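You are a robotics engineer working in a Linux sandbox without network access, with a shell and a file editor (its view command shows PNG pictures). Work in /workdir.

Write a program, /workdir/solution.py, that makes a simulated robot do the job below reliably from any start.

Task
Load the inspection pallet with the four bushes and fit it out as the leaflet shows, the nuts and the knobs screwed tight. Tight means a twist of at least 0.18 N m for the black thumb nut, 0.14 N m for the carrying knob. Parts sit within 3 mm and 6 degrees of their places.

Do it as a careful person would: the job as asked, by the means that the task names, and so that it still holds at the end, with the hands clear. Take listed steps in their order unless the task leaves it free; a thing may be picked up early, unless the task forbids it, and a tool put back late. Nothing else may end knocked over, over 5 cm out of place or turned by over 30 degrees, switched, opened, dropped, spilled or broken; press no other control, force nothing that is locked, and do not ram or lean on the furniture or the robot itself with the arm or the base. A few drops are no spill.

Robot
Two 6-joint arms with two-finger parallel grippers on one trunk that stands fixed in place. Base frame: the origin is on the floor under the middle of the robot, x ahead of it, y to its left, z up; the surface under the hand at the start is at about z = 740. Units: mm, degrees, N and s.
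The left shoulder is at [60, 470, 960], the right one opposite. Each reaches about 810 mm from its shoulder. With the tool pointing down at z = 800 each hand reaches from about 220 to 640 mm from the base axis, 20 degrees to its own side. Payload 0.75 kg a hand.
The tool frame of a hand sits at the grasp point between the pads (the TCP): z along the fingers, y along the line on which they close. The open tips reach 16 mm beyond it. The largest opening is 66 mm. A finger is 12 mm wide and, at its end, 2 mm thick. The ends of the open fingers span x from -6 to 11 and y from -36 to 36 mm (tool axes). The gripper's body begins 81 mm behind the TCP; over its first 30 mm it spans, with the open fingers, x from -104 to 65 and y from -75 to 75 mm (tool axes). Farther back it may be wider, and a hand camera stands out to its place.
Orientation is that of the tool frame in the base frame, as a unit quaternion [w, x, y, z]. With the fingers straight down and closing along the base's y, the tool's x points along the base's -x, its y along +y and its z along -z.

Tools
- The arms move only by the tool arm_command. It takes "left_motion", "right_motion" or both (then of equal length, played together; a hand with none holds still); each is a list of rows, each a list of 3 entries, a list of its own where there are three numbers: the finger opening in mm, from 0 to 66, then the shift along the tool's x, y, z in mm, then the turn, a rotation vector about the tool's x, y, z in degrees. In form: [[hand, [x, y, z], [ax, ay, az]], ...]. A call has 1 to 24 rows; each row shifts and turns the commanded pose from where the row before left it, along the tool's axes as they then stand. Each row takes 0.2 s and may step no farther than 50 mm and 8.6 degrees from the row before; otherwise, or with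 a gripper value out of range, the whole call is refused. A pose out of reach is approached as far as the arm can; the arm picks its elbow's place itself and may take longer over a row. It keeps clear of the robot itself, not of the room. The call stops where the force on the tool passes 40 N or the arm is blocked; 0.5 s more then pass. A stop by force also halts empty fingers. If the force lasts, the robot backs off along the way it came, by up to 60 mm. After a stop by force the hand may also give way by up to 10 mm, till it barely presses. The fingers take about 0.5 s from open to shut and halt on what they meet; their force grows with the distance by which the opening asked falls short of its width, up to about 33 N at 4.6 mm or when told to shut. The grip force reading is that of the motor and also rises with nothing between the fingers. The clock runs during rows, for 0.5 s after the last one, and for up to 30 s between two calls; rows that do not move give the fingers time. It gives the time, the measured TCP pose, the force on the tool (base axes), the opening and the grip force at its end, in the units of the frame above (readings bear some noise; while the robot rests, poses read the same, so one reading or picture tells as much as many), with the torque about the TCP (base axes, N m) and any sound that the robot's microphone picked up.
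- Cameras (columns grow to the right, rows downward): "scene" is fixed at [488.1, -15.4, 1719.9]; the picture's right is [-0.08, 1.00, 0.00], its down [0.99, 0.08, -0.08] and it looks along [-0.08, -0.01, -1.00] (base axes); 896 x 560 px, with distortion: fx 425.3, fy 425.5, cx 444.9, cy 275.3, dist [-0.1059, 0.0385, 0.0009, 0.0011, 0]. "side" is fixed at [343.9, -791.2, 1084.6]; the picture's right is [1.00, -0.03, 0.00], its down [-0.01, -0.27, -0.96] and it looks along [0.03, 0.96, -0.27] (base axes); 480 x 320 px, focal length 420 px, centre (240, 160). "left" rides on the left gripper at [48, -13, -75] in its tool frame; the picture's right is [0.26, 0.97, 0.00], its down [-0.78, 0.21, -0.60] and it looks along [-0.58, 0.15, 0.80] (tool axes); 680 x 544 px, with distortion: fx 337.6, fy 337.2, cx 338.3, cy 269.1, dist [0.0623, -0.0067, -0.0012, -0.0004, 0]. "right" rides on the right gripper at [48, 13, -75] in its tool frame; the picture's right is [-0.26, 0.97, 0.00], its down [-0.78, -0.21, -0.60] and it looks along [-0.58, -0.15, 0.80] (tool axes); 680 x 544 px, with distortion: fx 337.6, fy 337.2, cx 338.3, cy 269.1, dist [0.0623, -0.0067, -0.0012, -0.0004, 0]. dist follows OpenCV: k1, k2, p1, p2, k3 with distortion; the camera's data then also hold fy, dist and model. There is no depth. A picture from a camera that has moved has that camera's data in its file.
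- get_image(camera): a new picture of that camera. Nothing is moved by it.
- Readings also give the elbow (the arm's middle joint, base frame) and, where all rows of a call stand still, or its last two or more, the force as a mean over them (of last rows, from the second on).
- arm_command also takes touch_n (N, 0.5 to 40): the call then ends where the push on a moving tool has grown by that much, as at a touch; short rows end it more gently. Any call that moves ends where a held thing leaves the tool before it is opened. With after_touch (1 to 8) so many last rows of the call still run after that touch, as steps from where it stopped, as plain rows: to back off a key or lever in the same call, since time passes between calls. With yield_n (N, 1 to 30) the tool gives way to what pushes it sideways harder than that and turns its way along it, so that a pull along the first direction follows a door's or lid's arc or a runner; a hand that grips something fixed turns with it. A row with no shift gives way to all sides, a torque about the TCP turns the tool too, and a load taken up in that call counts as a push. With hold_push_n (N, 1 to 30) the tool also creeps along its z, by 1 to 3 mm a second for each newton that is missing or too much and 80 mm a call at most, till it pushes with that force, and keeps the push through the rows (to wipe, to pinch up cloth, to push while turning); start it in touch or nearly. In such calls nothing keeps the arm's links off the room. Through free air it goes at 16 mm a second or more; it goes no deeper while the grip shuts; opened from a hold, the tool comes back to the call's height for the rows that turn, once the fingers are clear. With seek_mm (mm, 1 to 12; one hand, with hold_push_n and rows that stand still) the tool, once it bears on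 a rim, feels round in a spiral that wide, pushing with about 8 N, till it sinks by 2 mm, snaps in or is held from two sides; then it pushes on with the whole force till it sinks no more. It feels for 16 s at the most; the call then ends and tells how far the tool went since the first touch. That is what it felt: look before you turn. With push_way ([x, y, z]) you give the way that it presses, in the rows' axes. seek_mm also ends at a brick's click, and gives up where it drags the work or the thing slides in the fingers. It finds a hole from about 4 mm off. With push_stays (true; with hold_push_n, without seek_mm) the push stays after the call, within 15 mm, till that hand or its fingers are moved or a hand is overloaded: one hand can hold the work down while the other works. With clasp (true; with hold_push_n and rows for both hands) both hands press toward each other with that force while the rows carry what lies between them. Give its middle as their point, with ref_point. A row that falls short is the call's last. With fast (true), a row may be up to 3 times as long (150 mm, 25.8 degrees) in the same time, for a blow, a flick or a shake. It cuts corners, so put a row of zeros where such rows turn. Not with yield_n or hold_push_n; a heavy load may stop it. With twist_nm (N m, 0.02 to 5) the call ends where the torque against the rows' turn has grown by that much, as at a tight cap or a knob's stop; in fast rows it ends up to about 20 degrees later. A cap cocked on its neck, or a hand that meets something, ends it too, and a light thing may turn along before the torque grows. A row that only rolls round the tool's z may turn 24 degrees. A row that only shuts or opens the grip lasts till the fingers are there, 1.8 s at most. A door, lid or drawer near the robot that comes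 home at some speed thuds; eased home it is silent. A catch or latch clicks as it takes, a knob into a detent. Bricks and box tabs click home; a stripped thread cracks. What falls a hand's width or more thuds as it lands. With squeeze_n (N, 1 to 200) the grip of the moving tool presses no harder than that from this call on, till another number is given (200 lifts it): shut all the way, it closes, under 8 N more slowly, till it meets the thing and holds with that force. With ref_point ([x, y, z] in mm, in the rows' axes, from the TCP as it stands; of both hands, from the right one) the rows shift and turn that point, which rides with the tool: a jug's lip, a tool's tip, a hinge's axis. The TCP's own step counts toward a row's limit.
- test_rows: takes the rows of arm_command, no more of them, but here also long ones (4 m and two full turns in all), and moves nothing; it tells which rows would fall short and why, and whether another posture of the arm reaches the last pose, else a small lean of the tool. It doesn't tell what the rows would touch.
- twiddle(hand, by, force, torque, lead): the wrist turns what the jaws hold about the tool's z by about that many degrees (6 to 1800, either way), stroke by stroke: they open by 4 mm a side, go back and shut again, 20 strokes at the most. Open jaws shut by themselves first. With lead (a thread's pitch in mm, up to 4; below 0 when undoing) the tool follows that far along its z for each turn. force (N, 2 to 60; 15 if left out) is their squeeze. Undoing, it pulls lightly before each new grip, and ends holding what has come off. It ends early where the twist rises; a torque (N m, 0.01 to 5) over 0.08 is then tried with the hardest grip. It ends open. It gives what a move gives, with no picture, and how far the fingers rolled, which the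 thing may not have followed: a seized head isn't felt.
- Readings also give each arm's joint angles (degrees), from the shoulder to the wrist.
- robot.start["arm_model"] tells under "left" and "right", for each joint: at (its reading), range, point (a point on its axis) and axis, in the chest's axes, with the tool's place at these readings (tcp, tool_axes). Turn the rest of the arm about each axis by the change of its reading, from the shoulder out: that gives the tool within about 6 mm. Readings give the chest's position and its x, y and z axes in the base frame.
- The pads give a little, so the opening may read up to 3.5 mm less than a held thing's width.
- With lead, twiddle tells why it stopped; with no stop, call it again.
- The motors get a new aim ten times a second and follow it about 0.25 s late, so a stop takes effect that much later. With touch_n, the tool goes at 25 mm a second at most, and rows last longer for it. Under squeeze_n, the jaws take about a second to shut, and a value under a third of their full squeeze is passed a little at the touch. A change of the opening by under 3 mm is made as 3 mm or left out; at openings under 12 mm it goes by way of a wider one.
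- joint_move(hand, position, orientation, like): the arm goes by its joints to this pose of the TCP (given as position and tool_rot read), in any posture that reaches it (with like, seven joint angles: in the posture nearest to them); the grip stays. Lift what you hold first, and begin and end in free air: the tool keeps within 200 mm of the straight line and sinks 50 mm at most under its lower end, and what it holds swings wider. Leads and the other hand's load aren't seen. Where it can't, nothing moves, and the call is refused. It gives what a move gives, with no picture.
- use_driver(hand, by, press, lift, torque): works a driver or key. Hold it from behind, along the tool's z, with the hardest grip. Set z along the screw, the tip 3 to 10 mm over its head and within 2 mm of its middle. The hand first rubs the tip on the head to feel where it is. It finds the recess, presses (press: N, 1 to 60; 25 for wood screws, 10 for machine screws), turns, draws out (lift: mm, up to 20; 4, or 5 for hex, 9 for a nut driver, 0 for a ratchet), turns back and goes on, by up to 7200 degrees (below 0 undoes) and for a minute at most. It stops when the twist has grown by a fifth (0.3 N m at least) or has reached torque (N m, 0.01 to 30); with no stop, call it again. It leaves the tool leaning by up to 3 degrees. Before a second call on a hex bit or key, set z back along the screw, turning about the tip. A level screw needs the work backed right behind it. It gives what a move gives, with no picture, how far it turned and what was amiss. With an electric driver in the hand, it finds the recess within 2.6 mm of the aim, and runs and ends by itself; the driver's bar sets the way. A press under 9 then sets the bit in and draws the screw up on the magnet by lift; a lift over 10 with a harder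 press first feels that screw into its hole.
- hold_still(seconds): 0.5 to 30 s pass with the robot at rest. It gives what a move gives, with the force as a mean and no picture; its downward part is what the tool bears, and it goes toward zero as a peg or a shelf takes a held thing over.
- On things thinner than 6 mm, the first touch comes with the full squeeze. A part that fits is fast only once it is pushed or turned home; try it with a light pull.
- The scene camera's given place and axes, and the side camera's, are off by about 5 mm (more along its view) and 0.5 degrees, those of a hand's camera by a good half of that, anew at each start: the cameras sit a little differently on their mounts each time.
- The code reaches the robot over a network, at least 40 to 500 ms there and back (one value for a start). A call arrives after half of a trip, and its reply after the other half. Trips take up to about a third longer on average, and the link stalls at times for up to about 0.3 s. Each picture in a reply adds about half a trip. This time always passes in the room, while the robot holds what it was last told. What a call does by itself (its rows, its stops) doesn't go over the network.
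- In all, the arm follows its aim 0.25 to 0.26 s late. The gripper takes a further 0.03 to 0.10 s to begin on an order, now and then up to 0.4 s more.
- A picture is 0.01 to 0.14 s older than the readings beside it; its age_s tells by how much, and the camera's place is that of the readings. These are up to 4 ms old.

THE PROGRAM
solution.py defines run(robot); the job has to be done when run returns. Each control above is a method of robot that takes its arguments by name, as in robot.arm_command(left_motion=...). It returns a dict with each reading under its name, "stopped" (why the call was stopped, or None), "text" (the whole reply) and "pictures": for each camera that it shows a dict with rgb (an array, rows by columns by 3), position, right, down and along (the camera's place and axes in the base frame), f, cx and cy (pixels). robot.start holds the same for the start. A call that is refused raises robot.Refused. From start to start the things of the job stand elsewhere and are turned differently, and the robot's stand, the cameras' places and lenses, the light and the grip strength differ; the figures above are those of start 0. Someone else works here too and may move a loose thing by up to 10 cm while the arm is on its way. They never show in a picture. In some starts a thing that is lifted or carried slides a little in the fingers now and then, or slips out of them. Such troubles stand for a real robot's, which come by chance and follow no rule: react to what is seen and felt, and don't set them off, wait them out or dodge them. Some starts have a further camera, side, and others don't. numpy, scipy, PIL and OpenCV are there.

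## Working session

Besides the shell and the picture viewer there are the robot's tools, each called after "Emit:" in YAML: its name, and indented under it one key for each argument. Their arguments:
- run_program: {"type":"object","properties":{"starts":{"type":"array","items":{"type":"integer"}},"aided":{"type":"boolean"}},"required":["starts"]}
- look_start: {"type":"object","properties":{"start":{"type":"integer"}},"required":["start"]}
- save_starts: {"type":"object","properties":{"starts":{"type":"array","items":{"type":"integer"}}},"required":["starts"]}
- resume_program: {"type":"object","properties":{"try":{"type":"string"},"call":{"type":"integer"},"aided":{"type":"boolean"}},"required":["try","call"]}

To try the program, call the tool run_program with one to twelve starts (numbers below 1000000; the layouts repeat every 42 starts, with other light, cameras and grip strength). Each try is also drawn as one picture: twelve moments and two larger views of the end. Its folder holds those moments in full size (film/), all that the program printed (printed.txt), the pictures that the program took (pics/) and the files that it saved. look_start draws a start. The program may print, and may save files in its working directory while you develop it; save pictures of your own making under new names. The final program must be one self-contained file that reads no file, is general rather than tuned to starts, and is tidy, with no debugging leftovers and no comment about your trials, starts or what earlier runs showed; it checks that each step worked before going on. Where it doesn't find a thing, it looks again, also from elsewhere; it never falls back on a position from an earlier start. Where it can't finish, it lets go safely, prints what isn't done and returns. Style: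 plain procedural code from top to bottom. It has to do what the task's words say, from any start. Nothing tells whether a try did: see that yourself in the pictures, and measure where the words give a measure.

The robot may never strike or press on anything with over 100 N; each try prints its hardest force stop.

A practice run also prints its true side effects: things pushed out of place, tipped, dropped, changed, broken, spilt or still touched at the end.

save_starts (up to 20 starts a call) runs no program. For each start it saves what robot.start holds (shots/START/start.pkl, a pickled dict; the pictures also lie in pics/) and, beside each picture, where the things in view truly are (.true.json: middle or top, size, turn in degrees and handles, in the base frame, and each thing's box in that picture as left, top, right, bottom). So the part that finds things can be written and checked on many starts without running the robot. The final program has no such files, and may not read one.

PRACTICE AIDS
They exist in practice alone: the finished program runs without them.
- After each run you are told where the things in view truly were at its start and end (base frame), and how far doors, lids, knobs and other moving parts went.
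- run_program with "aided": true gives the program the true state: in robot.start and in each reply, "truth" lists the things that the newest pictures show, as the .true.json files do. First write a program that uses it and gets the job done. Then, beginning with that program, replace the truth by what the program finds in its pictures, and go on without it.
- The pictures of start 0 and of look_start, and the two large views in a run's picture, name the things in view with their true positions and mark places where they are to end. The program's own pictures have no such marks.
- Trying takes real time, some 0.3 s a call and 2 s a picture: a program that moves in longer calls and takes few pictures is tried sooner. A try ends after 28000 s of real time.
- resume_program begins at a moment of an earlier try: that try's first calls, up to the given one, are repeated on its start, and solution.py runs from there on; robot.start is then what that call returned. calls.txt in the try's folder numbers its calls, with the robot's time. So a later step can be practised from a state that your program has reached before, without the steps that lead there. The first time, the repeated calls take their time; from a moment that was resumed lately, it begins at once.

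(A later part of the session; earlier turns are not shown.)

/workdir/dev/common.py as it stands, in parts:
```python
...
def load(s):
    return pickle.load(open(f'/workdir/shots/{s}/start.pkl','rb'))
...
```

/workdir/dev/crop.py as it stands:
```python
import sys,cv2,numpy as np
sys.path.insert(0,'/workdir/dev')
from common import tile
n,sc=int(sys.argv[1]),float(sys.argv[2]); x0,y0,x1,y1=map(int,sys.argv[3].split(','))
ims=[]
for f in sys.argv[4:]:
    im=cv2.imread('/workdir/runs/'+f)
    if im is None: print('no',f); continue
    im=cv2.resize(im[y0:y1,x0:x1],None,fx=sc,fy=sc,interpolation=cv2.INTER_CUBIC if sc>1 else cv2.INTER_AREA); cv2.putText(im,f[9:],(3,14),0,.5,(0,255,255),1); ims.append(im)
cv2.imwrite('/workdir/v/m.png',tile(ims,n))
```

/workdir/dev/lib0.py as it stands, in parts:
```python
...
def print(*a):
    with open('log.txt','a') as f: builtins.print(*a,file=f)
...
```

View /workdir/v/m.png

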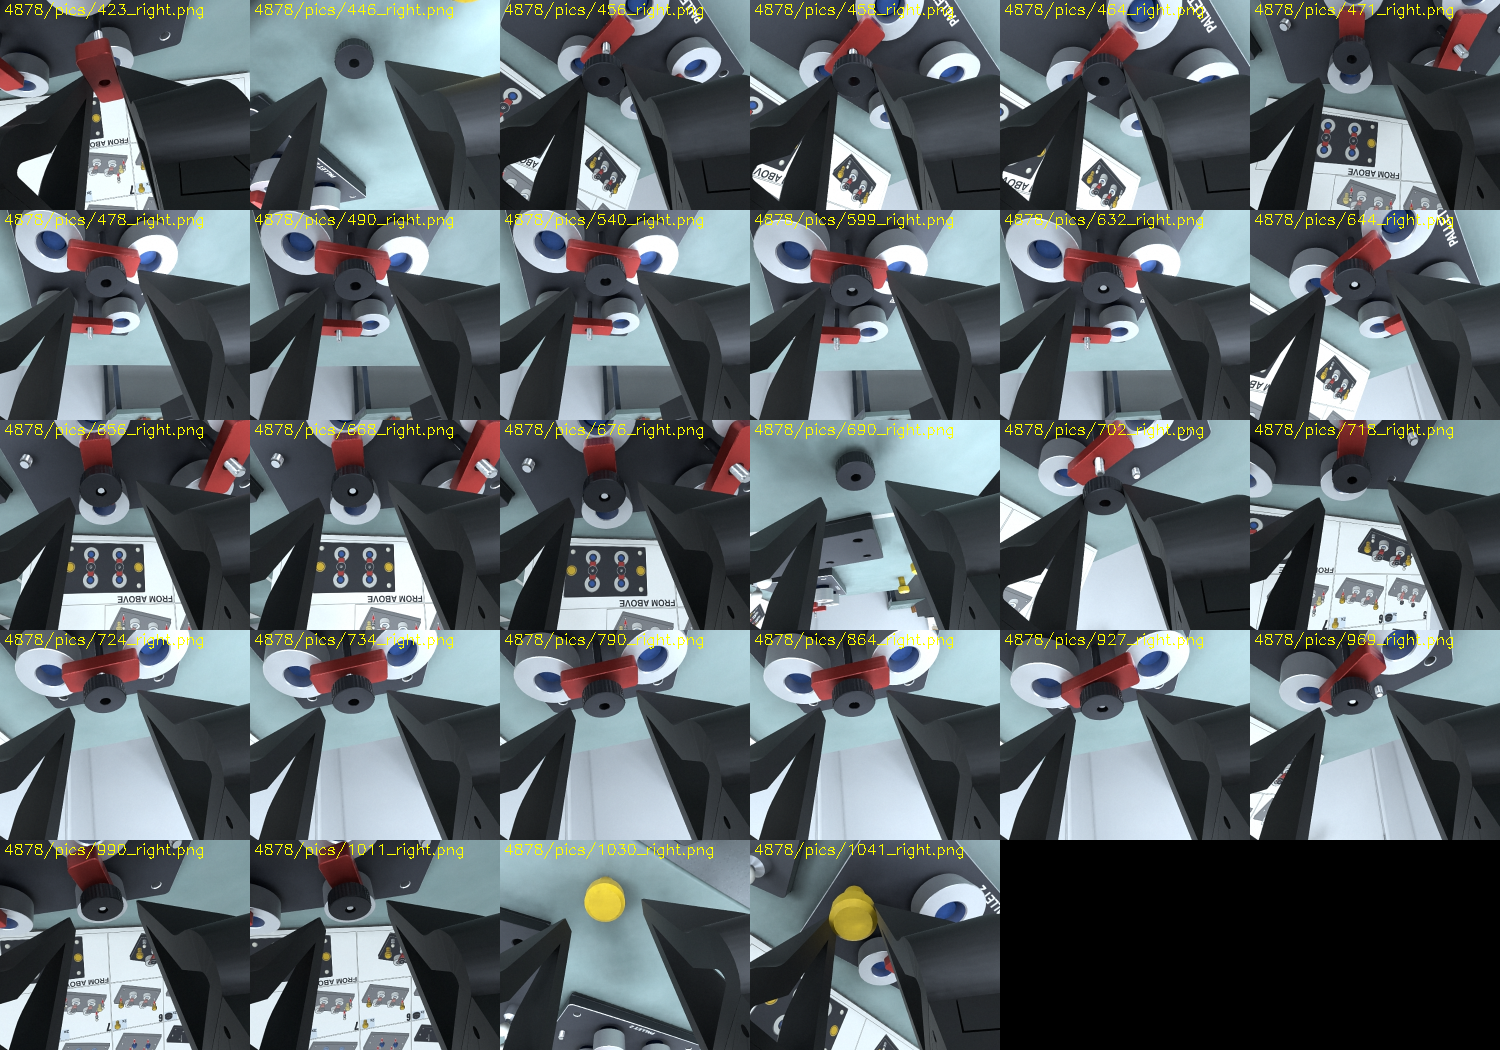

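```bash
cd /workdir; f=""; for n in 864 875 884 894 906 917 927 937 947 958; do f="$f 029_start4878/pics/$(printf %03d $n)_right.png"; done; python3 dev/crop.py 5 0.9 150,60,500,300 $f; sed -n 860,930p runs/029_start4878/calls.txt | awk '{printf "%s:%s%s ", $1,$2,substr($4,1,1)}'; sed -n 1,140p src/20_edges.py
```

```text
860:1774.7a 861:1779.5a 862:1779.8g 863:1781.5a 864:1783.0a 865:1785.9a 866:1788.7a 867:1791.5a 868:1794.4a 869:1795.8a 870:1797.2a 871:1802.0a 872:1802.3g 873:1804.0a 874:1806.9a 875:1809.8a 876:1812.7a 877:1815.5a 878:1816.9a 879:1818.8a 880:1823.6a 881:1824.0g 882:1825.7a 883:1827.1a 884:1828.6a 885:1831.4a 886:1834.3a 887:1837.1a 888:1840.0a 889:1841.4a 890:1843.3a 891:1848.2a 892:1848.5g 893:1850.2a 894:1851.7a 895:1854.5a 896:1855.9a 897:1857.8a 898:1859.6a 899:1860.7j 900:1862.9a 901:1863.2g 902:1865.1a 903:1865.4g 904:1867.2a 905:1868.6a 906:1870.0a 907:1871.6a 908:1877.1a 909:1878.5a 910:1880.4a 911:1883.8a 912:1884.1g 913:1885.9a 914:1887.3a 915:1888.7a 916:1890.0a 917:1891.5a 918:1892.9a 919:1894.8a 920:1895.8j 921:1900.9a 922:1901.2g 923:1903.1a 924:1903.4g 925:1906.5a 926:1908.0a 927:1909.4a 928:1915.3a 929:1916.7a 930:1918.5a 

# ---------------------------------------------------------------- fitting shapes to pictures

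def view_of(picture, pose=None):
    """A picture with its lens and the camera's pose (columns: right, down, along)."""
    if pose is None:
        pose = frame(picture["position"], np.array([picture[k] for k in ("right", "down", "along")]).T)
    return {"pose": pose, "rgb": cv2.GaussianBlur(picture["rgb"].astype(np.float32), (0, 0), 0.7),
            "focal": np.array([picture["f"], picture.get("fy", picture["f"])]),
            "centre": np.array([picture["cx"], picture["cy"]]), "dist": picture.get("dist", np.zeros(5)),
            "hidden": np.zeros(picture["rgb"].shape[:2], np.uint8)}


def project(view, points):
    local = (np.asarray(points, float) - view["pose"][:3, 3]) @ view["pose"][:3, :3]
    depth = np.maximum(local[..., 2], 0.55 * np.hypot(local[..., 0], local[..., 1]) + 1e-6)
    x, y = local[..., 0] / depth, local[..., 1] / depth
    k1, k2, p1, p2, k3 = view["dist"]
    r = x * x + y * y
    gain = 1 + r * (k1 + r * (k2 + r * k3))
    bent = np.stack([x * gain + 2 * p1 * x * y + p2 * (r + 2 * x * x),
                     y * gain + 2 * p2 * x * y + p1 * (r + 2 * y * y)], -1)
    return bent * view["focal"] + view["centre"]


def sample(image, pixels, outside=0):
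    return cv2.remap(image, pixels.astype(np.float32), None, cv2.INTER_LINEAR,
                     borderMode=cv2.BORDER_CONSTANT, borderValue=outside)


def blot(mask, view, points, margin=2):
    """Mark the outline round the points in the mask."""
    hull = cv2.convexHull(project(view, points).round().astype(np.int32))
    cv2.fillConvexPoly(mask, hull, 255)
    cv2.polylines(mask, [hull], True, 255, 2 * margin)


def edges(points, along, outward, channel, signed=True):
    """Edge samples as rows: point, tangent, outward way, channel that falls outwards, whether it must fall, play."""
    columns = [np.broadcast_to(np.asarray(c, float), np.shape(points)) for c in (points, along, outward, channel)]
    return np.hstack(columns + [np.full((len(points), 2), (float(signed), 0))])


def circle_edges(centre, radius, channel, count=36, signed=True):
    out = ring(count)
    return edges(centre + radius * out, np.cross((0, 0, 1), out), out, channel, signed)


def line_edges(start, end, outward, channel, count, signed=True):
    way = np.subtract(end, start)
    return edges(start + np.outer((np.arange(count) + 0.5) / count, way), way / norm(way), outward, channel, signed)


def flank_edges(foot, radius, height, eye, channel, count, signed=True):
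    """The two flanks of an upright cylinder as the eye sees them."""
    towards = (eye - foot) * (1, 1, 0)
    far = max(norm(towards), radius + 0.1)
    sides = []
    for sign in (1, -1):
        out = turn((0, 0, sign * np.degrees(np.arccos(radius / far)))) @ towards / max(norm(towards), 1e-6)
        start = foot + radius * out
        sides.append(line_edges(start, start + (0, 0, height), out, channel, count, signed))
    return np.vstack(sides)


def moved_edges(pose, model):
    axes = pose[:3, :3].T
    return np.hstack([carry(pose, model[:, :3]), model[:, 3:6] @ axes, model[:, 6:9] @ axes, model[:, 9:]])


def solid(kind, points):
    """Whether points, in the part's frame, lie inside it."""
    if kind == "clamp":
        depth = np.sort((25, 9, 5) - np.abs(points - (0, 0, 5)))
        return (depth[..., 0] > 0.02) & (depth[..., 0] + depth[..., 1] > CHAMFER + 0.02)
    radius, height = np.array(PROFILE[kind]).T
    return norm(points[..., :2], axis=-1) < np.interp(points[..., 2], height, radius, left=0, right=0) - 0.15


def unblocked(kind, model, eye, outline):
    """The samples that the part itself does not hide; with outline, only those on its silhouette."""
    rays = eye - model[:, :3]
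    rays /= norm(rays, axis=1)[:, None]
    steps = np.geomspace(1.0, 40, 16)
    steps = np.r_[steps, -steps] if outline else steps
    return model[~solid(kind, model[:, None, :3] + steps[:, None] * rays[:, None]).any(1)]


def part_edges(kind, eye, lowest=-99):
    """The edges of a part that show from the eye, both in the part's frame."""
    up = np.array([0.0, 0.0, 1.0])
    outline, inner = [], []
    if kind == "clamp":
        for sign, (inset, z) in product((1, -1), ((CHAMFER, 0), (0, CHAMFER), (0, 10 - CHAMFER), (CHAMFER, 10))):
            x, y = sign * (25 - inset), sign * (9 - inset)
            outline.append(line_edges((-22, y, z), (22, y, z), (0, sign, z - 5), RED, 24))
            outline.append(line_edges((x, -6.5, z), (x, 6.5, z), (sign, 0, z - 5), RED, 14))
        hole = circle_edges(10 * up, BORE["clamp"], -RED, 72)
        inner.append(hole[hole[:, 6:9] @ eye > -0.15 * norm(eye[:2])])
    elif kind == "ball":
        towards = eye - BALL_Z * up
        far = norm(towards)
        facing = Rotation.align_vectors([towards], [up])[0].as_matrix()
        limb = circle_edges(up * BALL_R ** 2 / far, BALL_R * np.sqrt(1 - (BALL_R / far) ** 2), LIGHT, 56, lowest == 0)
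        outline.append(moved_edges(frame(BALL_Z * up, facing), limb))
        radius, height = PROFILE[kind][4]
        inner.append(circle_edges(height * up, radius, LIGHT, 44, lowest == 0))
        inner.append(circle_edges(0 * up, radius, LIGHT, 36, signed=False))
        if lowest < 0:
            radius, height = PROFILE[kind][1]
            outline.append(circle_edges(height * up, radius, LIGHT, 28, signed=False))
            if towards[2] < 0.6 * far:
                outline.append(flank_edges(height * up, radius, -height, eye, LIGHT, 12, signed=False))
                outline.append(flank_edges(0 * up, *PROFILE[kind][4], eye, LIGHT, 14, signed=False))
    elif kind == "bush":
        inner.append(circle_edges(21.9 * up, 21.9, LIGHT, 72, signed=False))
        inner.append(circle_edges(22 * up, BORE["bush"], -LIGHT, 40))
        outline.append(circle_edges(0.1 * up, 21.9, LIGHT, 72, signed=False))
    else:
        channel = {"mandrel": BLUE, "knob": YELLOW, "nut": -LIGHT}[kind]
        profile, signed = [step for step in PROFILE[kind] if step[1] >= max(lowest, 0)], kind != "nut"
        for radius, height in profile:
            outline.append(circle_edges(height * up, radius, channel, int(4 * radius), signed))
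        for (radius, low), (next_radius, high) in zip(profile, profile[1:]):
            if radius == next_radius:
                outline.append(flank_edges(low * up, radius, high - low, eye, channel, int(0.7 * (high - low)) + 1, signed))
        if kind == "nut":
            radius, height = profile[-1]
            face = circle_edges((height - CHAMFER / 2) * up, radius + CHAMFER / 2, LIGHT, 60)
            face[:, 13] = CHAMFER
            inner += [circle_edges(height * up, BORE["nut"], -LIGHT, 40), face[face[:, 6:9] @ eye > 0.3 * norm(eye[:2])]]
        else:
            inner += [circle_edges(profile[i][1] * up, profile[i][0], LIGHT, 36, signed=False)
                      for i in ((-1, -4) if kind == "mandrel" else (-1, -2))]
    seen = [unblocked(kind, np.vstack(group), eye, group is outline) for group in (outline, inner) if group]
    if outline and kind != "ball":
        rim = seen[0]
        across = np.cross(rim[:, 3:6], eye - rim[:, :3])
        middle = (0, 0, 5) if kind == "clamp" else rim[:, :3] * up
```

View /workdir/v/m.png

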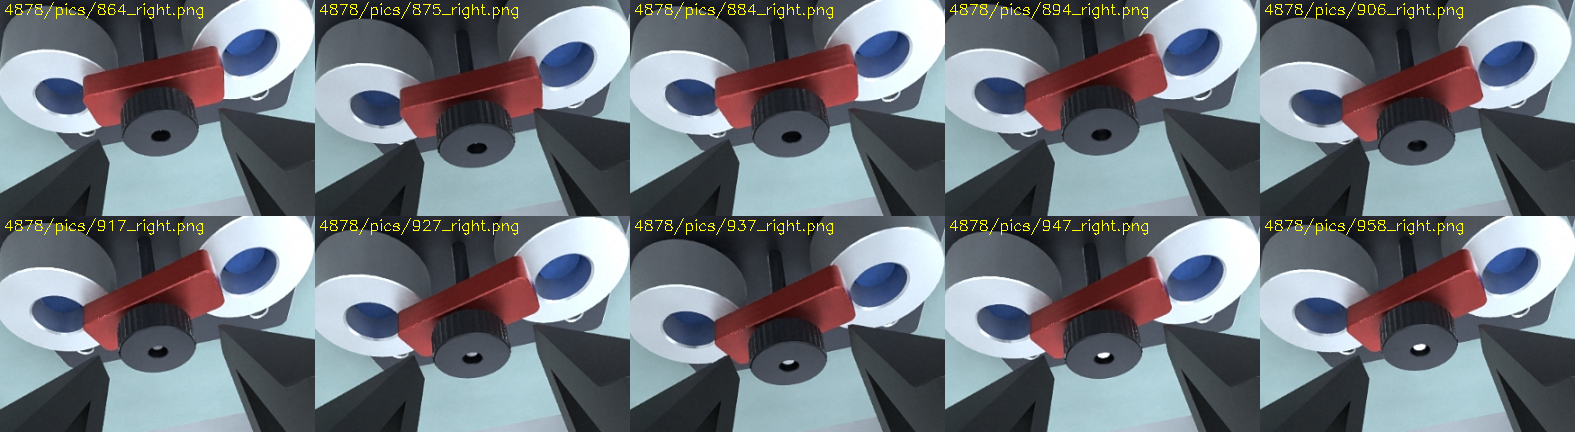

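```bash
cd /workdir; nproc; cat build.py; cat dev/common.py | head -60; cat dev/ed.py; sed -n 140,255p src/20_edges.py; cat runs/029_start4878/pics/894_right.json | head -c 700; ls shots | tr '\n' ' '
```

```text
2
import glob,sys
src=''.join(open(f).read() for f in sorted(glob.glob('/workdir/src/[0-9]*.py')))
if sys.argv[1:]==['final']:
    src=''.join(l for l in src.splitlines(True) if not l.rstrip().endswith('# DBG'))
else:
    opt=dict(a.split('=') for a in sys.argv[1:])
    src+='\nOPT = %r\n'%opt+open('/workdir/dev/debug.py').read()
    if 'exp' in opt: src+=open('/workdir/dev/'+opt['exp']).read()
compile(src,'solution.py','exec');open('/workdir/solution.py','w').write(src);print(len(src.splitlines()),'lines')
import pickle, json, numpy as np, cv2
def load(s):
    return pickle.load(open(f'/workdir/shots/{s}/start.pkl','rb'))
def truth(s,cam='scene'):
    return json.load(open(f'/workdir/shots/{s}/pics/000_{cam}.true.json'))['things']
def proj(p,P):
    P=np.asarray(P,float)
    R=np.array([p['right'],p['down'],p['along']])
    q=(P-np.array(p['position']))@R.T
    x=q[...,0]/q[...,2];y=q[...,1]/q[...,2]
    if 'dist' in p:
        k1,k2,p1,p2,k3=p['dist']
        r=x*x+y*y
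        g=1+k1*r+k2*r*r+k3*r**3
        x,y=x*g+2*p1*x*y+p2*(r+2*x*x),y*g+p1*(r+2*y*y)+2*p2*x*y
    return np.stack([p['f']*x+p['cx'],p.get('fy',p['f'])*y+p['cy']],-1)
def ortho(p,x0,x1,y0,y1,z,s=1.0):
    xs=np.arange(x1,x0,-1/s);ys=np.arange(y1,y0,-1/s)
    X,Y=np.meshgrid(xs,ys,indexing='ij')
    uv=proj(p,np.stack([X,Y,np.full_like(X,z)],-1)).astype(np.float32)
    return cv2.remap(p['rgb'],uv[...,0],uv[...,1],cv2.INTER_CUBIC)
def save(n,im): cv2.imwrite('/workdir/v/'+n,np.ascontiguousarray(im[...,::-1]) if im.ndim==3 else im)
def tile(ims,n):
    while len(ims)%n: ims=ims+[np.zeros_like(ims[0])]
    return np.vstack([np.hstack(ims[i:i+n]) for i in range(0,len(ims),n)])
def plot(series,title='',w=560,h=260):
    im=np.full((h,w,3),255,np.uint8);a=np.concatenate(series);lo,hi=a.min()-.02,a.max()+.02
    st=10**np.floor(np.log10((hi-lo)/1.5));st*=(hi-lo)/st>9 and 5 or 1
    Y=lambda v:(h-8-(np.asarray(v)-lo)/(hi-lo)*(h-28))
    for g in np.arange(np.ceil(lo/st)*st,hi,st):cv2.line(im,(35,int(Y(g))),(w,int(Y(g))),(220,220,220));cv2.putText(im,'%.2g'%round(g,6),(0,int(Y(g))+4),0,.38,(0,0,0))
    for s,c in zip(series,[(0,0,255),(255,0,0),(0,150,0),(0,0,0),(200,0,200)]):
        P=np.stack([np.linspace(38,w-5,len(s)),Y(s)],1).astype(np.int32);cv2.polylines(im,[P],False,c,1,cv2.LINE_AA)
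        for p in P:cv2.circle(im,tuple(p.tolist()),2,c,-1)
    cv2.putText(im,title,(45,14),0,.5,(0,0,0));return im

def plot(n,Y,lim,tag='',w=760,h=200):
    import numpy as np,cv2
    im=np.full((h,w,3),255,np.uint8);n=np.array(n,float);X=((n-n.min())/(np.ptp(n)+1e-9)*(w-10)+5).astype(int)
    for g in (-.5,0,.5): cv2.line(im,(0,int(h/2-g*h/2)),(w,int(h/2-g*h/2)),(200,200,200))
    for c,y in zip([(0,0,220),(0,150,0),(220,0,0),(0,160,200),(160,0,160),(0,0,0)],np.array(Y).T):
        for a,b in zip(X,y): cv2.circle(im,(int(a),int(np.clip(h/2-b/lim*h/2,0,h-1))),1,c,-1)
    cv2.rectangle(im,(0,0),(w-1,h-1),(0,0,0));cv2.putText(im,'%s +-%g n%d-%d'%(tag,lim,n.min(),n.max()),(4,14),0,.45,(0,0,0));return im
import glob
def F(n): return glob.glob(f'/workdir/src/{n}*.py')[0] if n[0].isdigit() else '/workdir/dev/'+n
def rep(n,*pairs):
    p=F(n);s=open(p).read()
    for a,b in zip(pairs[::2],pairs[1::2]):
        assert a in s,('missing',a)
        s=s.replace(a,b)
    open(p,'w').write(s)
def cut(n,a,b,new):
    p=F(n);s=open(p).read();i=s.index(a);j=s.index(b,i+1) if b else len(s)
    open(p,'w').write(s[:i]+new+s[j:])
        middle = (0, 0, 5) if kind == "clamp" else rim[:, :3] * up
        rim[:, 6:9] = across * np.sign((across * (rim[:, :3] - middle)).sum(1))[:, None] / norm(across, axis=1)[:, None]
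    return np.vstack(seen)


def edge_pixels(view, model, hidden):
    """Where the samples fall in the picture, their outward normals there and whether they can be seen."""
    at = project(view, model[:, :3])
    along = project(view, model[:, :3] + 0.1 * model[:, 3:6]) - at
    normal = along[:, ::-1] * (1, -1) / (norm(along, axis=1)[:, None] + 1e-12)
    normal *= np.sign(((project(view, model[:, :3] + 0.1 * model[:, 6:9]) - at) * normal).sum(1))[:, None]
    inside = ((at > 4) & (at < np.array(hidden.shape[::-1]) - 5)).all(1)
    return at, normal, inside & (sample(hidden, at[None], 255)[0] == 0)


def find_edges(view, model, at, normal, reach, hidden):
    """For each sample, the offset along its normal of the likeliest edge within reach, and its strength."""
    steps = np.arange(-reach - 1.5, reach + 1.6, 0.5)
    line = at[:, None] + steps[:, None] * normal[:, None]
    side = (normal[:, ::-1] * (1, -1))[:, None]
    line = np.clip(line, 1, np.array(hidden.shape[::-1]) - 2)
    colours = sum(sample(view["rgb"], line + k * side) for k in (-1, 0, 1)) / 3
    change = colours[:, :-2] - colours[:, 2:]
    fall = np.where(model[:, 12:13] > 0, (change * model[:, None, 9:12]).sum(-1), np.sqrt((change ** 2).mean(-1)))
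    before, here, after = fall[:, :-2], fall[:, 1:-1], fall[:, 2:]
    peak = (here >= before) & (here > after) & (sample(hidden, line[:, 2:-2], 255) == 0)
    merit = peak * np.maximum(here, 0) / (np.abs(here) + 8) * np.exp(-0.5 * (steps[2:-2] / reach) ** 2)
    pick = np.arange(len(at)), merit.argmax(1)
    fine = 0.25 * (before[pick] - after[pick]) / np.minimum(before[pick] - 2 * here[pick] + after[pick], -1e-6)
    return steps[2:-2][pick[1]] + np.clip(fine, -0.5, 0.5), here[pick] * peak[pick]


def fit_edges(view, shape, pose, pivot, spread, hidden, change=np.zeros(6), reaches=(9, 6, 4, 2.5, 2, 2)):
    """Move a shape from its expected pose onto the edges in the picture.

    shape(eye) gives the samples in the shape's frame; spread is the covariance of the twist about the pivot.
    """
    prior = inv(spread)
    result = {"pose": pose, "change": change, "spread": spread, "hits": 0, "share": 0.0, "merit": -1e9}
    for reach in reaches:
        now = twist(change, pivot) @ pose
        model = moved_edges(now, shape(carry(inv(now), view["pose"][:3, 3])))
        if len(model) < 12:
            return result
        at, normal, seen = edge_pixels(view, model, hidden)
        if seen.sum() < 12:
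            return result
        model, at, normal = model[seen], at[seen], normal[seen]
        coarse = np.maximum(model[:, 13] * view["focal"][0] / norm(model[:, :3] - view["pose"][:3, 3], axis=1), 1)[:, None]
        offset, strength = find_edges(view, model, at, normal * coarse, reach, hidden)
        slope = np.stack([((project(view, model[:, :3] + 0.05 * e) - at) * normal).sum(1) / 0.05
                          for e in np.eye(3)], 1) / coarse
        slope = np.hstack([slope, np.radians(np.cross(model[:, :3] - pivot - change[:3], slope))])
        trust = np.clip((strength - 1.0) / 4, 0, 1)
        step = np.zeros(6)
        for scale in (1.0, 0.5, 0.3, 0.25):
            miss = offset - slope @ step
            weight = trust / (1 + (miss / (scale * reach)) ** 2) ** 2 / max(0.8, 0.3 * reach) ** 2
            knowledge = (slope.T * weight) @ slope + prior
            step = np.linalg.solve(knowledge, slope.T @ (weight * offset) - prior @ change)
        change = change + step
    hits = (np.abs(offset - slope @ step) < 1.0) & (strength > 2.0)
    return {"pose": twist(change, pivot) @ pose, "change": change, "spread": inv(knowledge),
            "marks": (at + offset[:, None] * normal, hits, at, normal),  # DBG
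            "hits": int(hits.sum()), "share": hits.mean(), "merit": hits.sum() - 0.5 * change @ prior @ change}


def best_fit(view, shape, pose, pivot, spread, hidden, tries, enough, reaches=(9, 6, 4, 2.5, 2, 2)):
    """The best of several fits begun at scattered poses; ends early once enough of the samples lie on edges."""
    begins = np.random.default_rng(0).multivariate_normal(np.zeros(6), spread, tries)
    begins *= np.linspace(0, 1.2, tries)[:, None] ** 0.5
    best = None
    for count, begin in enumerate(begins):
        fit = fit_edges(view, shape, pose, pivot, spread, hidden, begin, reaches)
        if best is None or fit["merit"] > best["merit"]:
            best = fit
        if best["share"] >= enough and count >= tries // 5:
            break
    return best


def finger_edges(opening):
    """The outline of the two fingers, in the tool frame."""
    lines = []
    for side in (1, -1):
        def corner(x, y, z):
            return np.array([x, side * (opening / 2 + y), z])
        lines += [line_edges(corner(-19.8, 5.04, -34.5), corner(-2.84, 0.28, 12.7), (-1, -side, 0), -LIGHT, 24),
                  line_edges(corner(-0.8, 0, TIP_Z), corner(7, 0, TIP_Z), (0, 0, 1), -LIGHT, 10),
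                  line_edges(corner(8.4, 2.75, 13.7), corner(14.4, 15.9, -16.4), (1, side, 0), -LIGHT, 24)]
    return np.vstack(lines)


def finger_points(opening, side):
    """Points all over the edges of one finger, in the tool frame."""
    heights = np.arange(TIP_Z, -66, -3.0)
    back, front, inner, outer = (np.interp(-heights, -FINGER[:, 0], column) for column in FINGER[:, 1:].T)
    return np.vstack([np.stack([x, side * (opening / 2 + y), heights], 1)
                      for x in np.linspace(back, front, 6) for y in (inner, (inner + outer) / 2, outer)])


def part_points(kind, lowest=-99):
    """Points all round a part, in its own frame."""
    if kind == "clamp":
        return np.array([(x, y, z) for x in range(-25, 26, 5) for y in (-9, 0, 9) for z in (0, 10)], float)
    return np.vstack([radius * ring(16) + (0, 0, height) for radius, height in PROFILE[kind] if height >= lowest])


def pallet_edges():
    """The rim of the pallet's top and of its holes."""
    lines = [circle_edges((x, y, 0), radius, LIGHT, 24)
             for holes, radius in ((MANDREL_HOLES, 6.5), (BALL_HOLES, 5.45)) for x, y in holes]
    for sign in (1, -1):
        lines.append(line_edges((-113, 69.1 * sign, 0), (113, 69.1 * sign, 0), (0, sign, 0), -LIGHT, 70))
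        lines.append(line_edges((117.1 * sign, -65, 0), (117.1 * sign, 65, 0), (sign, 0, 0), -LIGHT, 42))
    return np.vstack(lines)
{"position": [525.5, -123.2, 873.7], "right": [-0.9667, 0.2192, 0.1319], "down": [0.2158, 0.4216, 0.8807], "along": [0.1375, 0.8799, -0.4549], "f": 337.6, "cx": 338.3, "cy": 269.1, "fy": 337.2, "dist": [0.0623, -0.0067, -0.0012, -0.0004, 0], "model": "radial", "age_s": 0.019}0 1 10 11 12 13 14 15 16 17 18 19 2 20 21 22 23 24 25 26 27 28 29 3 30 31 32 33 34 35 36 37 38 39 4 5 6 7 8 9 
```

```bash
cd /workdir; grep -n "def upright\|def tool_axes\|def raised\|def wrapped\|def heading" -A5 src/10_geometry.py | head -60; for d in runs/028_start*; do ls $d | tr '\n' ' '; break; done; cat dev/L.sh; grep -h "S stroke" runs/028_start*/printed.txt runs/028_start*/log.txt 2>/dev/null | head -3
```

```text
21:def upright(x, y, z, yaw=0.0):
22-    return frame((x, y, z), turn((0, 0, yaw)))
23-
24-
25-def carry(pose, points):
26-    return np.asarray(points, float) @ pose[:3, :3].T + pose[:3, 3]
--
33:def raised(pose, by):
34-    return shifted(pose, (0, 0, by))
35-
36-
37-def twist(change, pivot):
38-    """The motion that turns about the pivot by change[3:] and shifts by change[:3]."""
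--
47:def heading(vector):
48-    return np.degrees(np.arctan2(vector[1], vector[0]))
49-
50-
51:def wrapped(angle, period=360.0):
52-    return (angle + period / 2) % period - period / 2
53-
54-
55-def tilt_of(pose):
56-    return np.degrees(np.arccos(np.clip(pose[2, 2], -1, 1)))
--
73:def tool_axes(yaw, lean):
74-    """Fingers down, leaning away from the camera's side towards the heading yaw."""
75-    return turn((0, 0, yaw)) @ turn((0, 180 - lean, 0))
76-
77-
78-def wrist_of(hand, pose):
calls.txt film film.png fits.pkl index.json job_0019.pkl job_0049.pkl job_0078.pkl job_0108.pkl job_0137.pkl job_0165.pkl job_0198.pkl job_0230.pkl job_0260.pkl job_0293.pkl job_0341.pkl job_0381.pkl job_0385.pkl job_0416.pkl job_0425.pkl job_0428.pkl job_0458.pkl job_0460.pkl job_0491.pkl job_0493.pkl job_0523.pkl log.txt moves.pkl o0009.jpg o0011.jpg o0017.jpg o0019.jpg o0022.jpg o0024.jpg o0032.jpg o0034.jpg o0045.jpg o0049.jpg o0052.jpg o0054.jpg o0063.jpg o0065.jpg o0074.jpg o0078.jpg o0082.jpg o0084.jpg o0092.jpg o0094.jpg o0104.jpg o0108.jpg o0111.jpg o0113.jpg o0122.jpg o0124.jpg o0133.jpg o0137.jpg o0140.jpg o0142.jpg o0150.jpg o0152.jpg o0161.jpg o0165.jpg o0168.jpg o0170.jpg o0180.jpg o0182.jpg o0194.jpg o0198.jpg o0201.jpg o0203.jpg o0212.jpg o0214.jpg o0226.jpg o0230.jpg o0234.jpg o0236.jpg o0245.jpg o0247.jpg o0256.jpg o0260.jpg o0264.jpg o0266.jpg o0276.jpg o0278.jpg o0289.jpg o0293.jpg o0296.jpg o0298.jpg o0306.jpg o0308.jpg o0319.jpg o0321.jpg o0337.jpg o0341.jpg o0344.jpg o0346.jpg o0355.jpg o0357.jpg o0367.jpg o0374.jpg o0376.jpg o0378.jpg o0385.jpg o0387.jpg o0389.jpg o0406.jpg o0408.jpg o0414.jpg o0416.jpg o0419.jpg o0422.jpg o0428.jpg o0430.jpg o0432.jpg o0449.jpg o0451.jpg o0456.jpg o0458.jpg o0460.jpg o0462.jpg o0464.jpg o0481.jpg o0483.jpg o0489.jpg o0491.jpg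 o0493.jpg o0495.jpg o0497.jpg o0514.jpg o0516.jpg o0521.jpg o0523.jpg o0525.jpg pics printed.txt solution.py #!/bin/bash
# L.sh run from to : compact log lines between call numbers
awk -v a=$2 -v b=$3 '{if($2 ~ /^[0-9]+$/ && $1!="down") n=$2} n>=a && n<=b' /workdir/runs/$1/log.txt | sed 's/ T \[[^]]*\]//; s/ |.*//; s/ sd .*//; s/  */ /g; s/\[ /[/g; s/ \]/]/g' | cut -c1-${4:-200}
S stroke 368 None None 13 tw -0.01 [ 0.1 -0.7  6.4] F [ 2.  -0.7  2.7] T [0.02 0.18 0.06] g 24.8/33 
S stroke 369 None None 27 tw 0.02 [-0.2 -0.7  6.6] F [0.  1.2 2. ] T [ 0.08 -0.08  0.  ] g 24.8/33 
S stroke 370 None None 40 tw 0.02 [-0.3 -0.5  6.7] F [5.8 3.  1.4] T [0.   0.2  0.08] g 24.8/33 
```

```bash
cd /workdir; cat dev/debug.py | cut -c1-220; grep -h "S stroke" runs/028_start*/log.txt | python3 -c "
import sys,re,numpy as np
Z=[]
for l in sys.stdin:
    m=re.search(r'S stroke \d+ (\S+) \S+ (\d+) tw \S+ \[([^\]]*)\].* g ([\d.]+)',l)
    if not m or m.group(1)!='None': continue
    p=list(map(float,m.group(3).split())); t=int(m.group(2))
    if p[2]<22 and t>60: Z.append(p[2]-max(6-t/360,0))
print(len(Z),np.percentile(Z,[0,1,5,25,50,75,95,100]).round(1))"; cat shots/1/pics/000_left.true.json | head -c 300; python3 -c "
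import pickle;d=pickle.load(open('/workdir/shots/1/start.pkl','rb'));print(d.keys())"
```

```text
# ======== development wrappers (never in the final file)
import builtins, pickle, time as _time, glob as _glob, traceback as _tb, os as _os
np.set_printoptions(suppress=True, linewidth=220, precision=2)
D = {'n': 0, 'job': None, 'pic': 0, 't0': _time.time(), 'truth': None}
def log(*a):
    with open('log.txt', 'a') as f: builtins.print(*a, file=f)
def _extra(r):
    return [l for l in r['text'].split('\n') if l and not l.startswith(('left_', 'right_', 'chest', 'time')) and 'allow' not in l and 'stops so far' not in l]
class _Robot:
    def __init__(s, r): s.r = r; s.start = r.start; s.Refused = r.Refused; D['time'] = r.start['time']
    def __getattr__(s, k):
        def f(**kw):
            r = getattr(s.r, k)(**kw); D['n'] += 1
            if 'time' in r: D['time'] = r['time']
            if r.get('truth'): D['truth'] = r['truth']
            if k != 'get_image' and (_extra(r) or r.get('stopped')) and 'torque grew' not in str(r.get('stopped')): log('   !', D['n'], k, r.get('stopped'), _extra(r)); D['bad'] = D.get('bad', 0) + 1
            if D.get('bad', 0) > 40 or D['n'] > int(OPT.get('cap', 1800)) or _time.time() - D['t0'] > int(OPT.get('wall', 6000)): raise SystemError('bad')
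            return r
        return f
def _wrap(name):
    def deco(f):
        old = globals()[name]; globals()[name] = lambda *a, **k: f(old, *a, **k)
    return deco
def truth_near(job, seat):
    T = D['truth']
    if not T: return ''
    D['pal'] = next((t for t in T if 'pallet' in t['name']), D.get('pal'))
    if not D['pal']: return ''
    p = D['pal']; yaw = job['errors'][20] + wrapped(p['yaw'] - job['errors'][20], 180)
    back = inv(upright(*p['centre'][:2], DECK, yaw)); out = []
    for kind in [seat['kind']] + ['clamp'] * (seat['kind'] == 'nut'):
        c = [(np.r_[carry(back, t['centre'])[:2], t['foot_top_z'][0] - DECK - PARTS[kind]['foot']] - seat['place'][:3, 3], t) for t in T if kind in t['name']]
        if c and min(norm(e[0]) for e in c) < 40:
            d, t = min(c, key=lambda e: norm(e[0])); out.append('TRUE %s yaw %.0f tilt %s' % (d.round(1), wrapped(t['yaw'] - yaw), t.get('tilt')) if not out else 'cl %.0f' % wrapped(t['yaw'] - yaw - 90, 180))
    return ' '.join(out) + ' pal %.0f %.0f %.0f' % (*p['centre'][:2], p['yaw'])
def state(arm):
    return 'F %s T %s g %.1f/%.0f' % (reading(arm, 'ft_force'), reading(arm, 'wrist_torque'), reading(arm, 'opening'), reading(arm, 'grip_force'))
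@_wrap('follow')
def _(old, arm, path, learn=True, *k):
    b = arm['joints']; pa = np.maximum(path, LEAST_JOINTS); A = aims_for(arm, pa); d0 = arm['droop'].copy()
    try: return old(arm, path, learn, *k)
    finally:
        with open('moves.pkl', 'ab') as f: pickle.dump(dict(n=D['n'], hand=arm['name'], learn=learn, begin=b, path=pa[-4:], count=len(pa), aim=A[-1], rest=pa[-1] - d0, end=arm['joints'], F=reading(arm, 'ft_force'), T=rea
        g = true_pose(arm, path[-1]); t = true_pose(arm)
        log('  go' if learn else '  push', D['n'], arm['name'][0], carry(g, arm['point']).round(1), 'miss', miss_of(arm, g), 'rot %.1f' % norm(turn_of(g[:3, :3] @ t[:3, :3].T)), state(arm), '|', arm['droop'], '%.2f' % ar
@_wrap('set_grip')
def _(old, arm, o):
    old(arm, o); log('  grip', D['n'], o, state(arm))
@_wrap('hand_view')
def _(old, arm):
    v = old(arm); v['tag'] = '%04d' % D['n']; v['im'] = (255 * (v['rgb'] / 255) ** .7).astype(np.uint8); D['arm'] = arm; return v
@_wrap('best_fit')
def _(old, view, shape, pose, pivot, spread, hidden, *a, **k):
    r = old(view, shape, pose, pivot, spread, hidden, *a, **k)
    if a[0] == 24 and r['share'] < 0.62: return r
    who = [f.name for f in _tb.extract_stack() if f.name not in ('_', '<lambda>')][-1]
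    log('   fit', D['n'], who, r['change'], 'hits', r['hits'], 'share %.2f' % r['share'], 'sd', np.sqrt(np.diag(r['spread'])))
    if 'im' in view:
        if 'marks' in r:
            for p, h in zip(r['marks'][2], r['marks'][1]): cv2.circle(view['im'], tuple(p.round().astype(int).tolist()), 1, (0, 255, 0) if h else (255, 0, 255), -1)
        cv2.imwrite('o%s.jpg' % view['tag'], view['im'][..., ::-1])
        with open('fits.pkl', 'ab') as f:
            pickle.dump(dict(n=D['n'], who=who, kind=D.get('kind'), cam=view['pose'], mount=D['arm']['mount'], hand=D['arm']['name'], opening=float(reading(D['arm'], 'opening')), prior=pose, pose=r['pose'], share=r['shar
    return r
@_wrap('track_held')
def _(old, arm, view):
    r = old(arm, view); h = arm['held']; w = true_pose(arm) @ h['pose']; l = inv(pallet_pose(D['job'])) @ w
    log('   held', h['kind'], 'grip pt', carry(h['pose'], (0, 0, h['height'])), 'axis', np.degrees(np.arcsin(h['pose'][:2, 2])), 'on pallet', l[:3, 3], 'tilt %.1f' % tilt_of(l)); return r
@_wrap('track_pallet')
def _(old, job, arm, *a, **k):
    D['job'] = job; b = inv(pallet_pose(job)) @ true_pose(arm); r = old(job, arm, *a, **k); c = inv(pallet_pose(job)) @ true_pose(arm)
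    log('   pallet', r, 'moved', twist_of(c @ inv(b), carry(b, arm['point'])), 'point', carry(c, arm['point']), '|', arm['errors'], job['errors'][18:]); return r
@_wrap('track_part')
def _(old, view, part, *a, **k):
    r = old(view, part, *a, **k); (r or a[1] != 24) and log('   part', part['kind'], '%.0f' % r, 'tilt %.0f' % tilt_of(part['pose']), part['pose'][:3, 3], 'on pallet', (inv(pallet_pose(D['job'])) @ part['pose'])[:3, 3]);
@_wrap('plan_part')
def _(old, job, kind, *a):
    t = _time.time(); p = old(job, kind, *a); D['kind'] = kind
    if p['cost'] == np.inf: log('SPLAN none', kind); return p
    log('SPLAN', D['n'], kind, 'RELAY' * ('then' in p), p['width'], p['arm']['name'], 'cost %.0f lean %d take %.0f put %.0f' % (p['cost'], p['lean'], p['take'], p['put']), p['part']['pose'][:3, 3].round(), round(tilt_of(
@_wrap('survey')
def _(old, job, *a):
    D['job'] = job; r = old(job, *a); log('SURVEY', D['n'], job['errors'][18:], [(p['kind'], p['pose'][:2, 3].round().tolist(), round(float(p.get('doubt', 0)), 1), 'S' * bool(p.get('strayed'))) for p in job['loose']], [(
def _save(job):
    j = dict(job, robot=None, arms=[dict(a, robot=None, reply={k: v for k, v in a['reply'].items() if k != 'pictures'}) for a in job['arms']])
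    pickle.dump(j, open('job_%04d.pkl' % D['n'], 'wb')) if not any(a['held'] for a in job['arms']) else 0
@_wrap('fit_next')
def _(old, job, *a):
    _save(job); log('STEP', D['n'], job['open'][0]['kind'], 'sim %.0f real %.0f' % (D['time'], _time.time() - D['t0']))
    if job['open'][0]['kind'] == OPT.get('stop'): raise SystemError('stop')
    return old(job, *a)
@_wrap('new_job')
def _(old, robot):
    if robot.start['time'] < 1 or not OPT.get('resume'):
        job = D['job'] = old(robot); return job
    job = pickle.load(open(OPT['resume'], 'rb')); job['robot'] = robot; D['job'] = job; D['n'] = int(OPT['resume'][-8:-4])
    for a in job['arms']: a.update(robot=robot, reply=robot.start, errors=job['errors'][a['first']:a['first'] + 9])
    return job
@_wrap('take_stock')
def _(old, job):
    old(job)
    if 'only' in OPT and not job.get('cut'):
        job['open'] = [s for s in job['open'] if s['kind'] in OPT['only']]; job['cut'] = 1
def job_of(): return D['job']
def felt_twist(arm):
    axis = true_pose(arm)[:3, 2]
    return reading(arm, "wrist_torque") @ axis / axis[2]
@_wrap('run')
def _(old, robot):
    try: (globals().get('experiment') or old)(_Robot(robot))
    except SystemError: pass
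    except Exception: log(_tb.format_exc()); builtins.print(_tb.format_exc()[-400:])
    log('END', D['n'], 'sim %.0f real %.0f' % (D['time'], _time.time() - D['t0']))
1123 [ 6.6  8.1  8.8 10.  10.8 11.6 12.9 14.4]
{"time_s": 0.0, "things": [{"name": "inspection pallet", "centre": [480.0, -9.0, 777.0], "size": [236.0, 140.0, 73.0], "yaw": -84.0, "tilt": 0, "foot_top_z": [740.0, 813.0], "box": [-22, 17, 220, 220]}, {"name": "blue mandrel", "centre": [376.0, -206.0, 764.0], "size": [28.0, 28.0, 33.0], "yaw": 91.dict_keys(['stopped', 'text', 'time', 'left_position', 'left_tool_rot', 'left_ft_force', 'left_wrist_torque', 'left_opening', 'left_grip_force', 'left_joint angles', 'left_elbow', 'right_position', 'right_tool_rot', 'right_ft_force', 'right_wrist_torque', 'right_opening', 'right_grip_force', 'right_joint angles', 'right_elbow', 'chest position', 'chest axes', 'pictures', 'arm_model'])
```

Emit:
save_starts:
  starts: [4878,501,40,924]

```text
shots/4878: start.pkl, pics/000_scene.true.json, pics/000_right.true.json, pics/000_left.true.json, pics/000_side.true.json
shots/501: start.pkl, pics/000_scene.true.json, pics/000_right.true.json, pics/000_left.true.json, pics/000_side.true.json
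shots/40: start.pkl, pics/000_scene.true.json, pics/000_right.true.json, pics/000_left.true.json, pics/000_side.true.json
shots/924: start.pkl, pics/000_scene.true.json, pics/000_right.true.json, pics/000_left.true.json, pics/000_side.true.json
```

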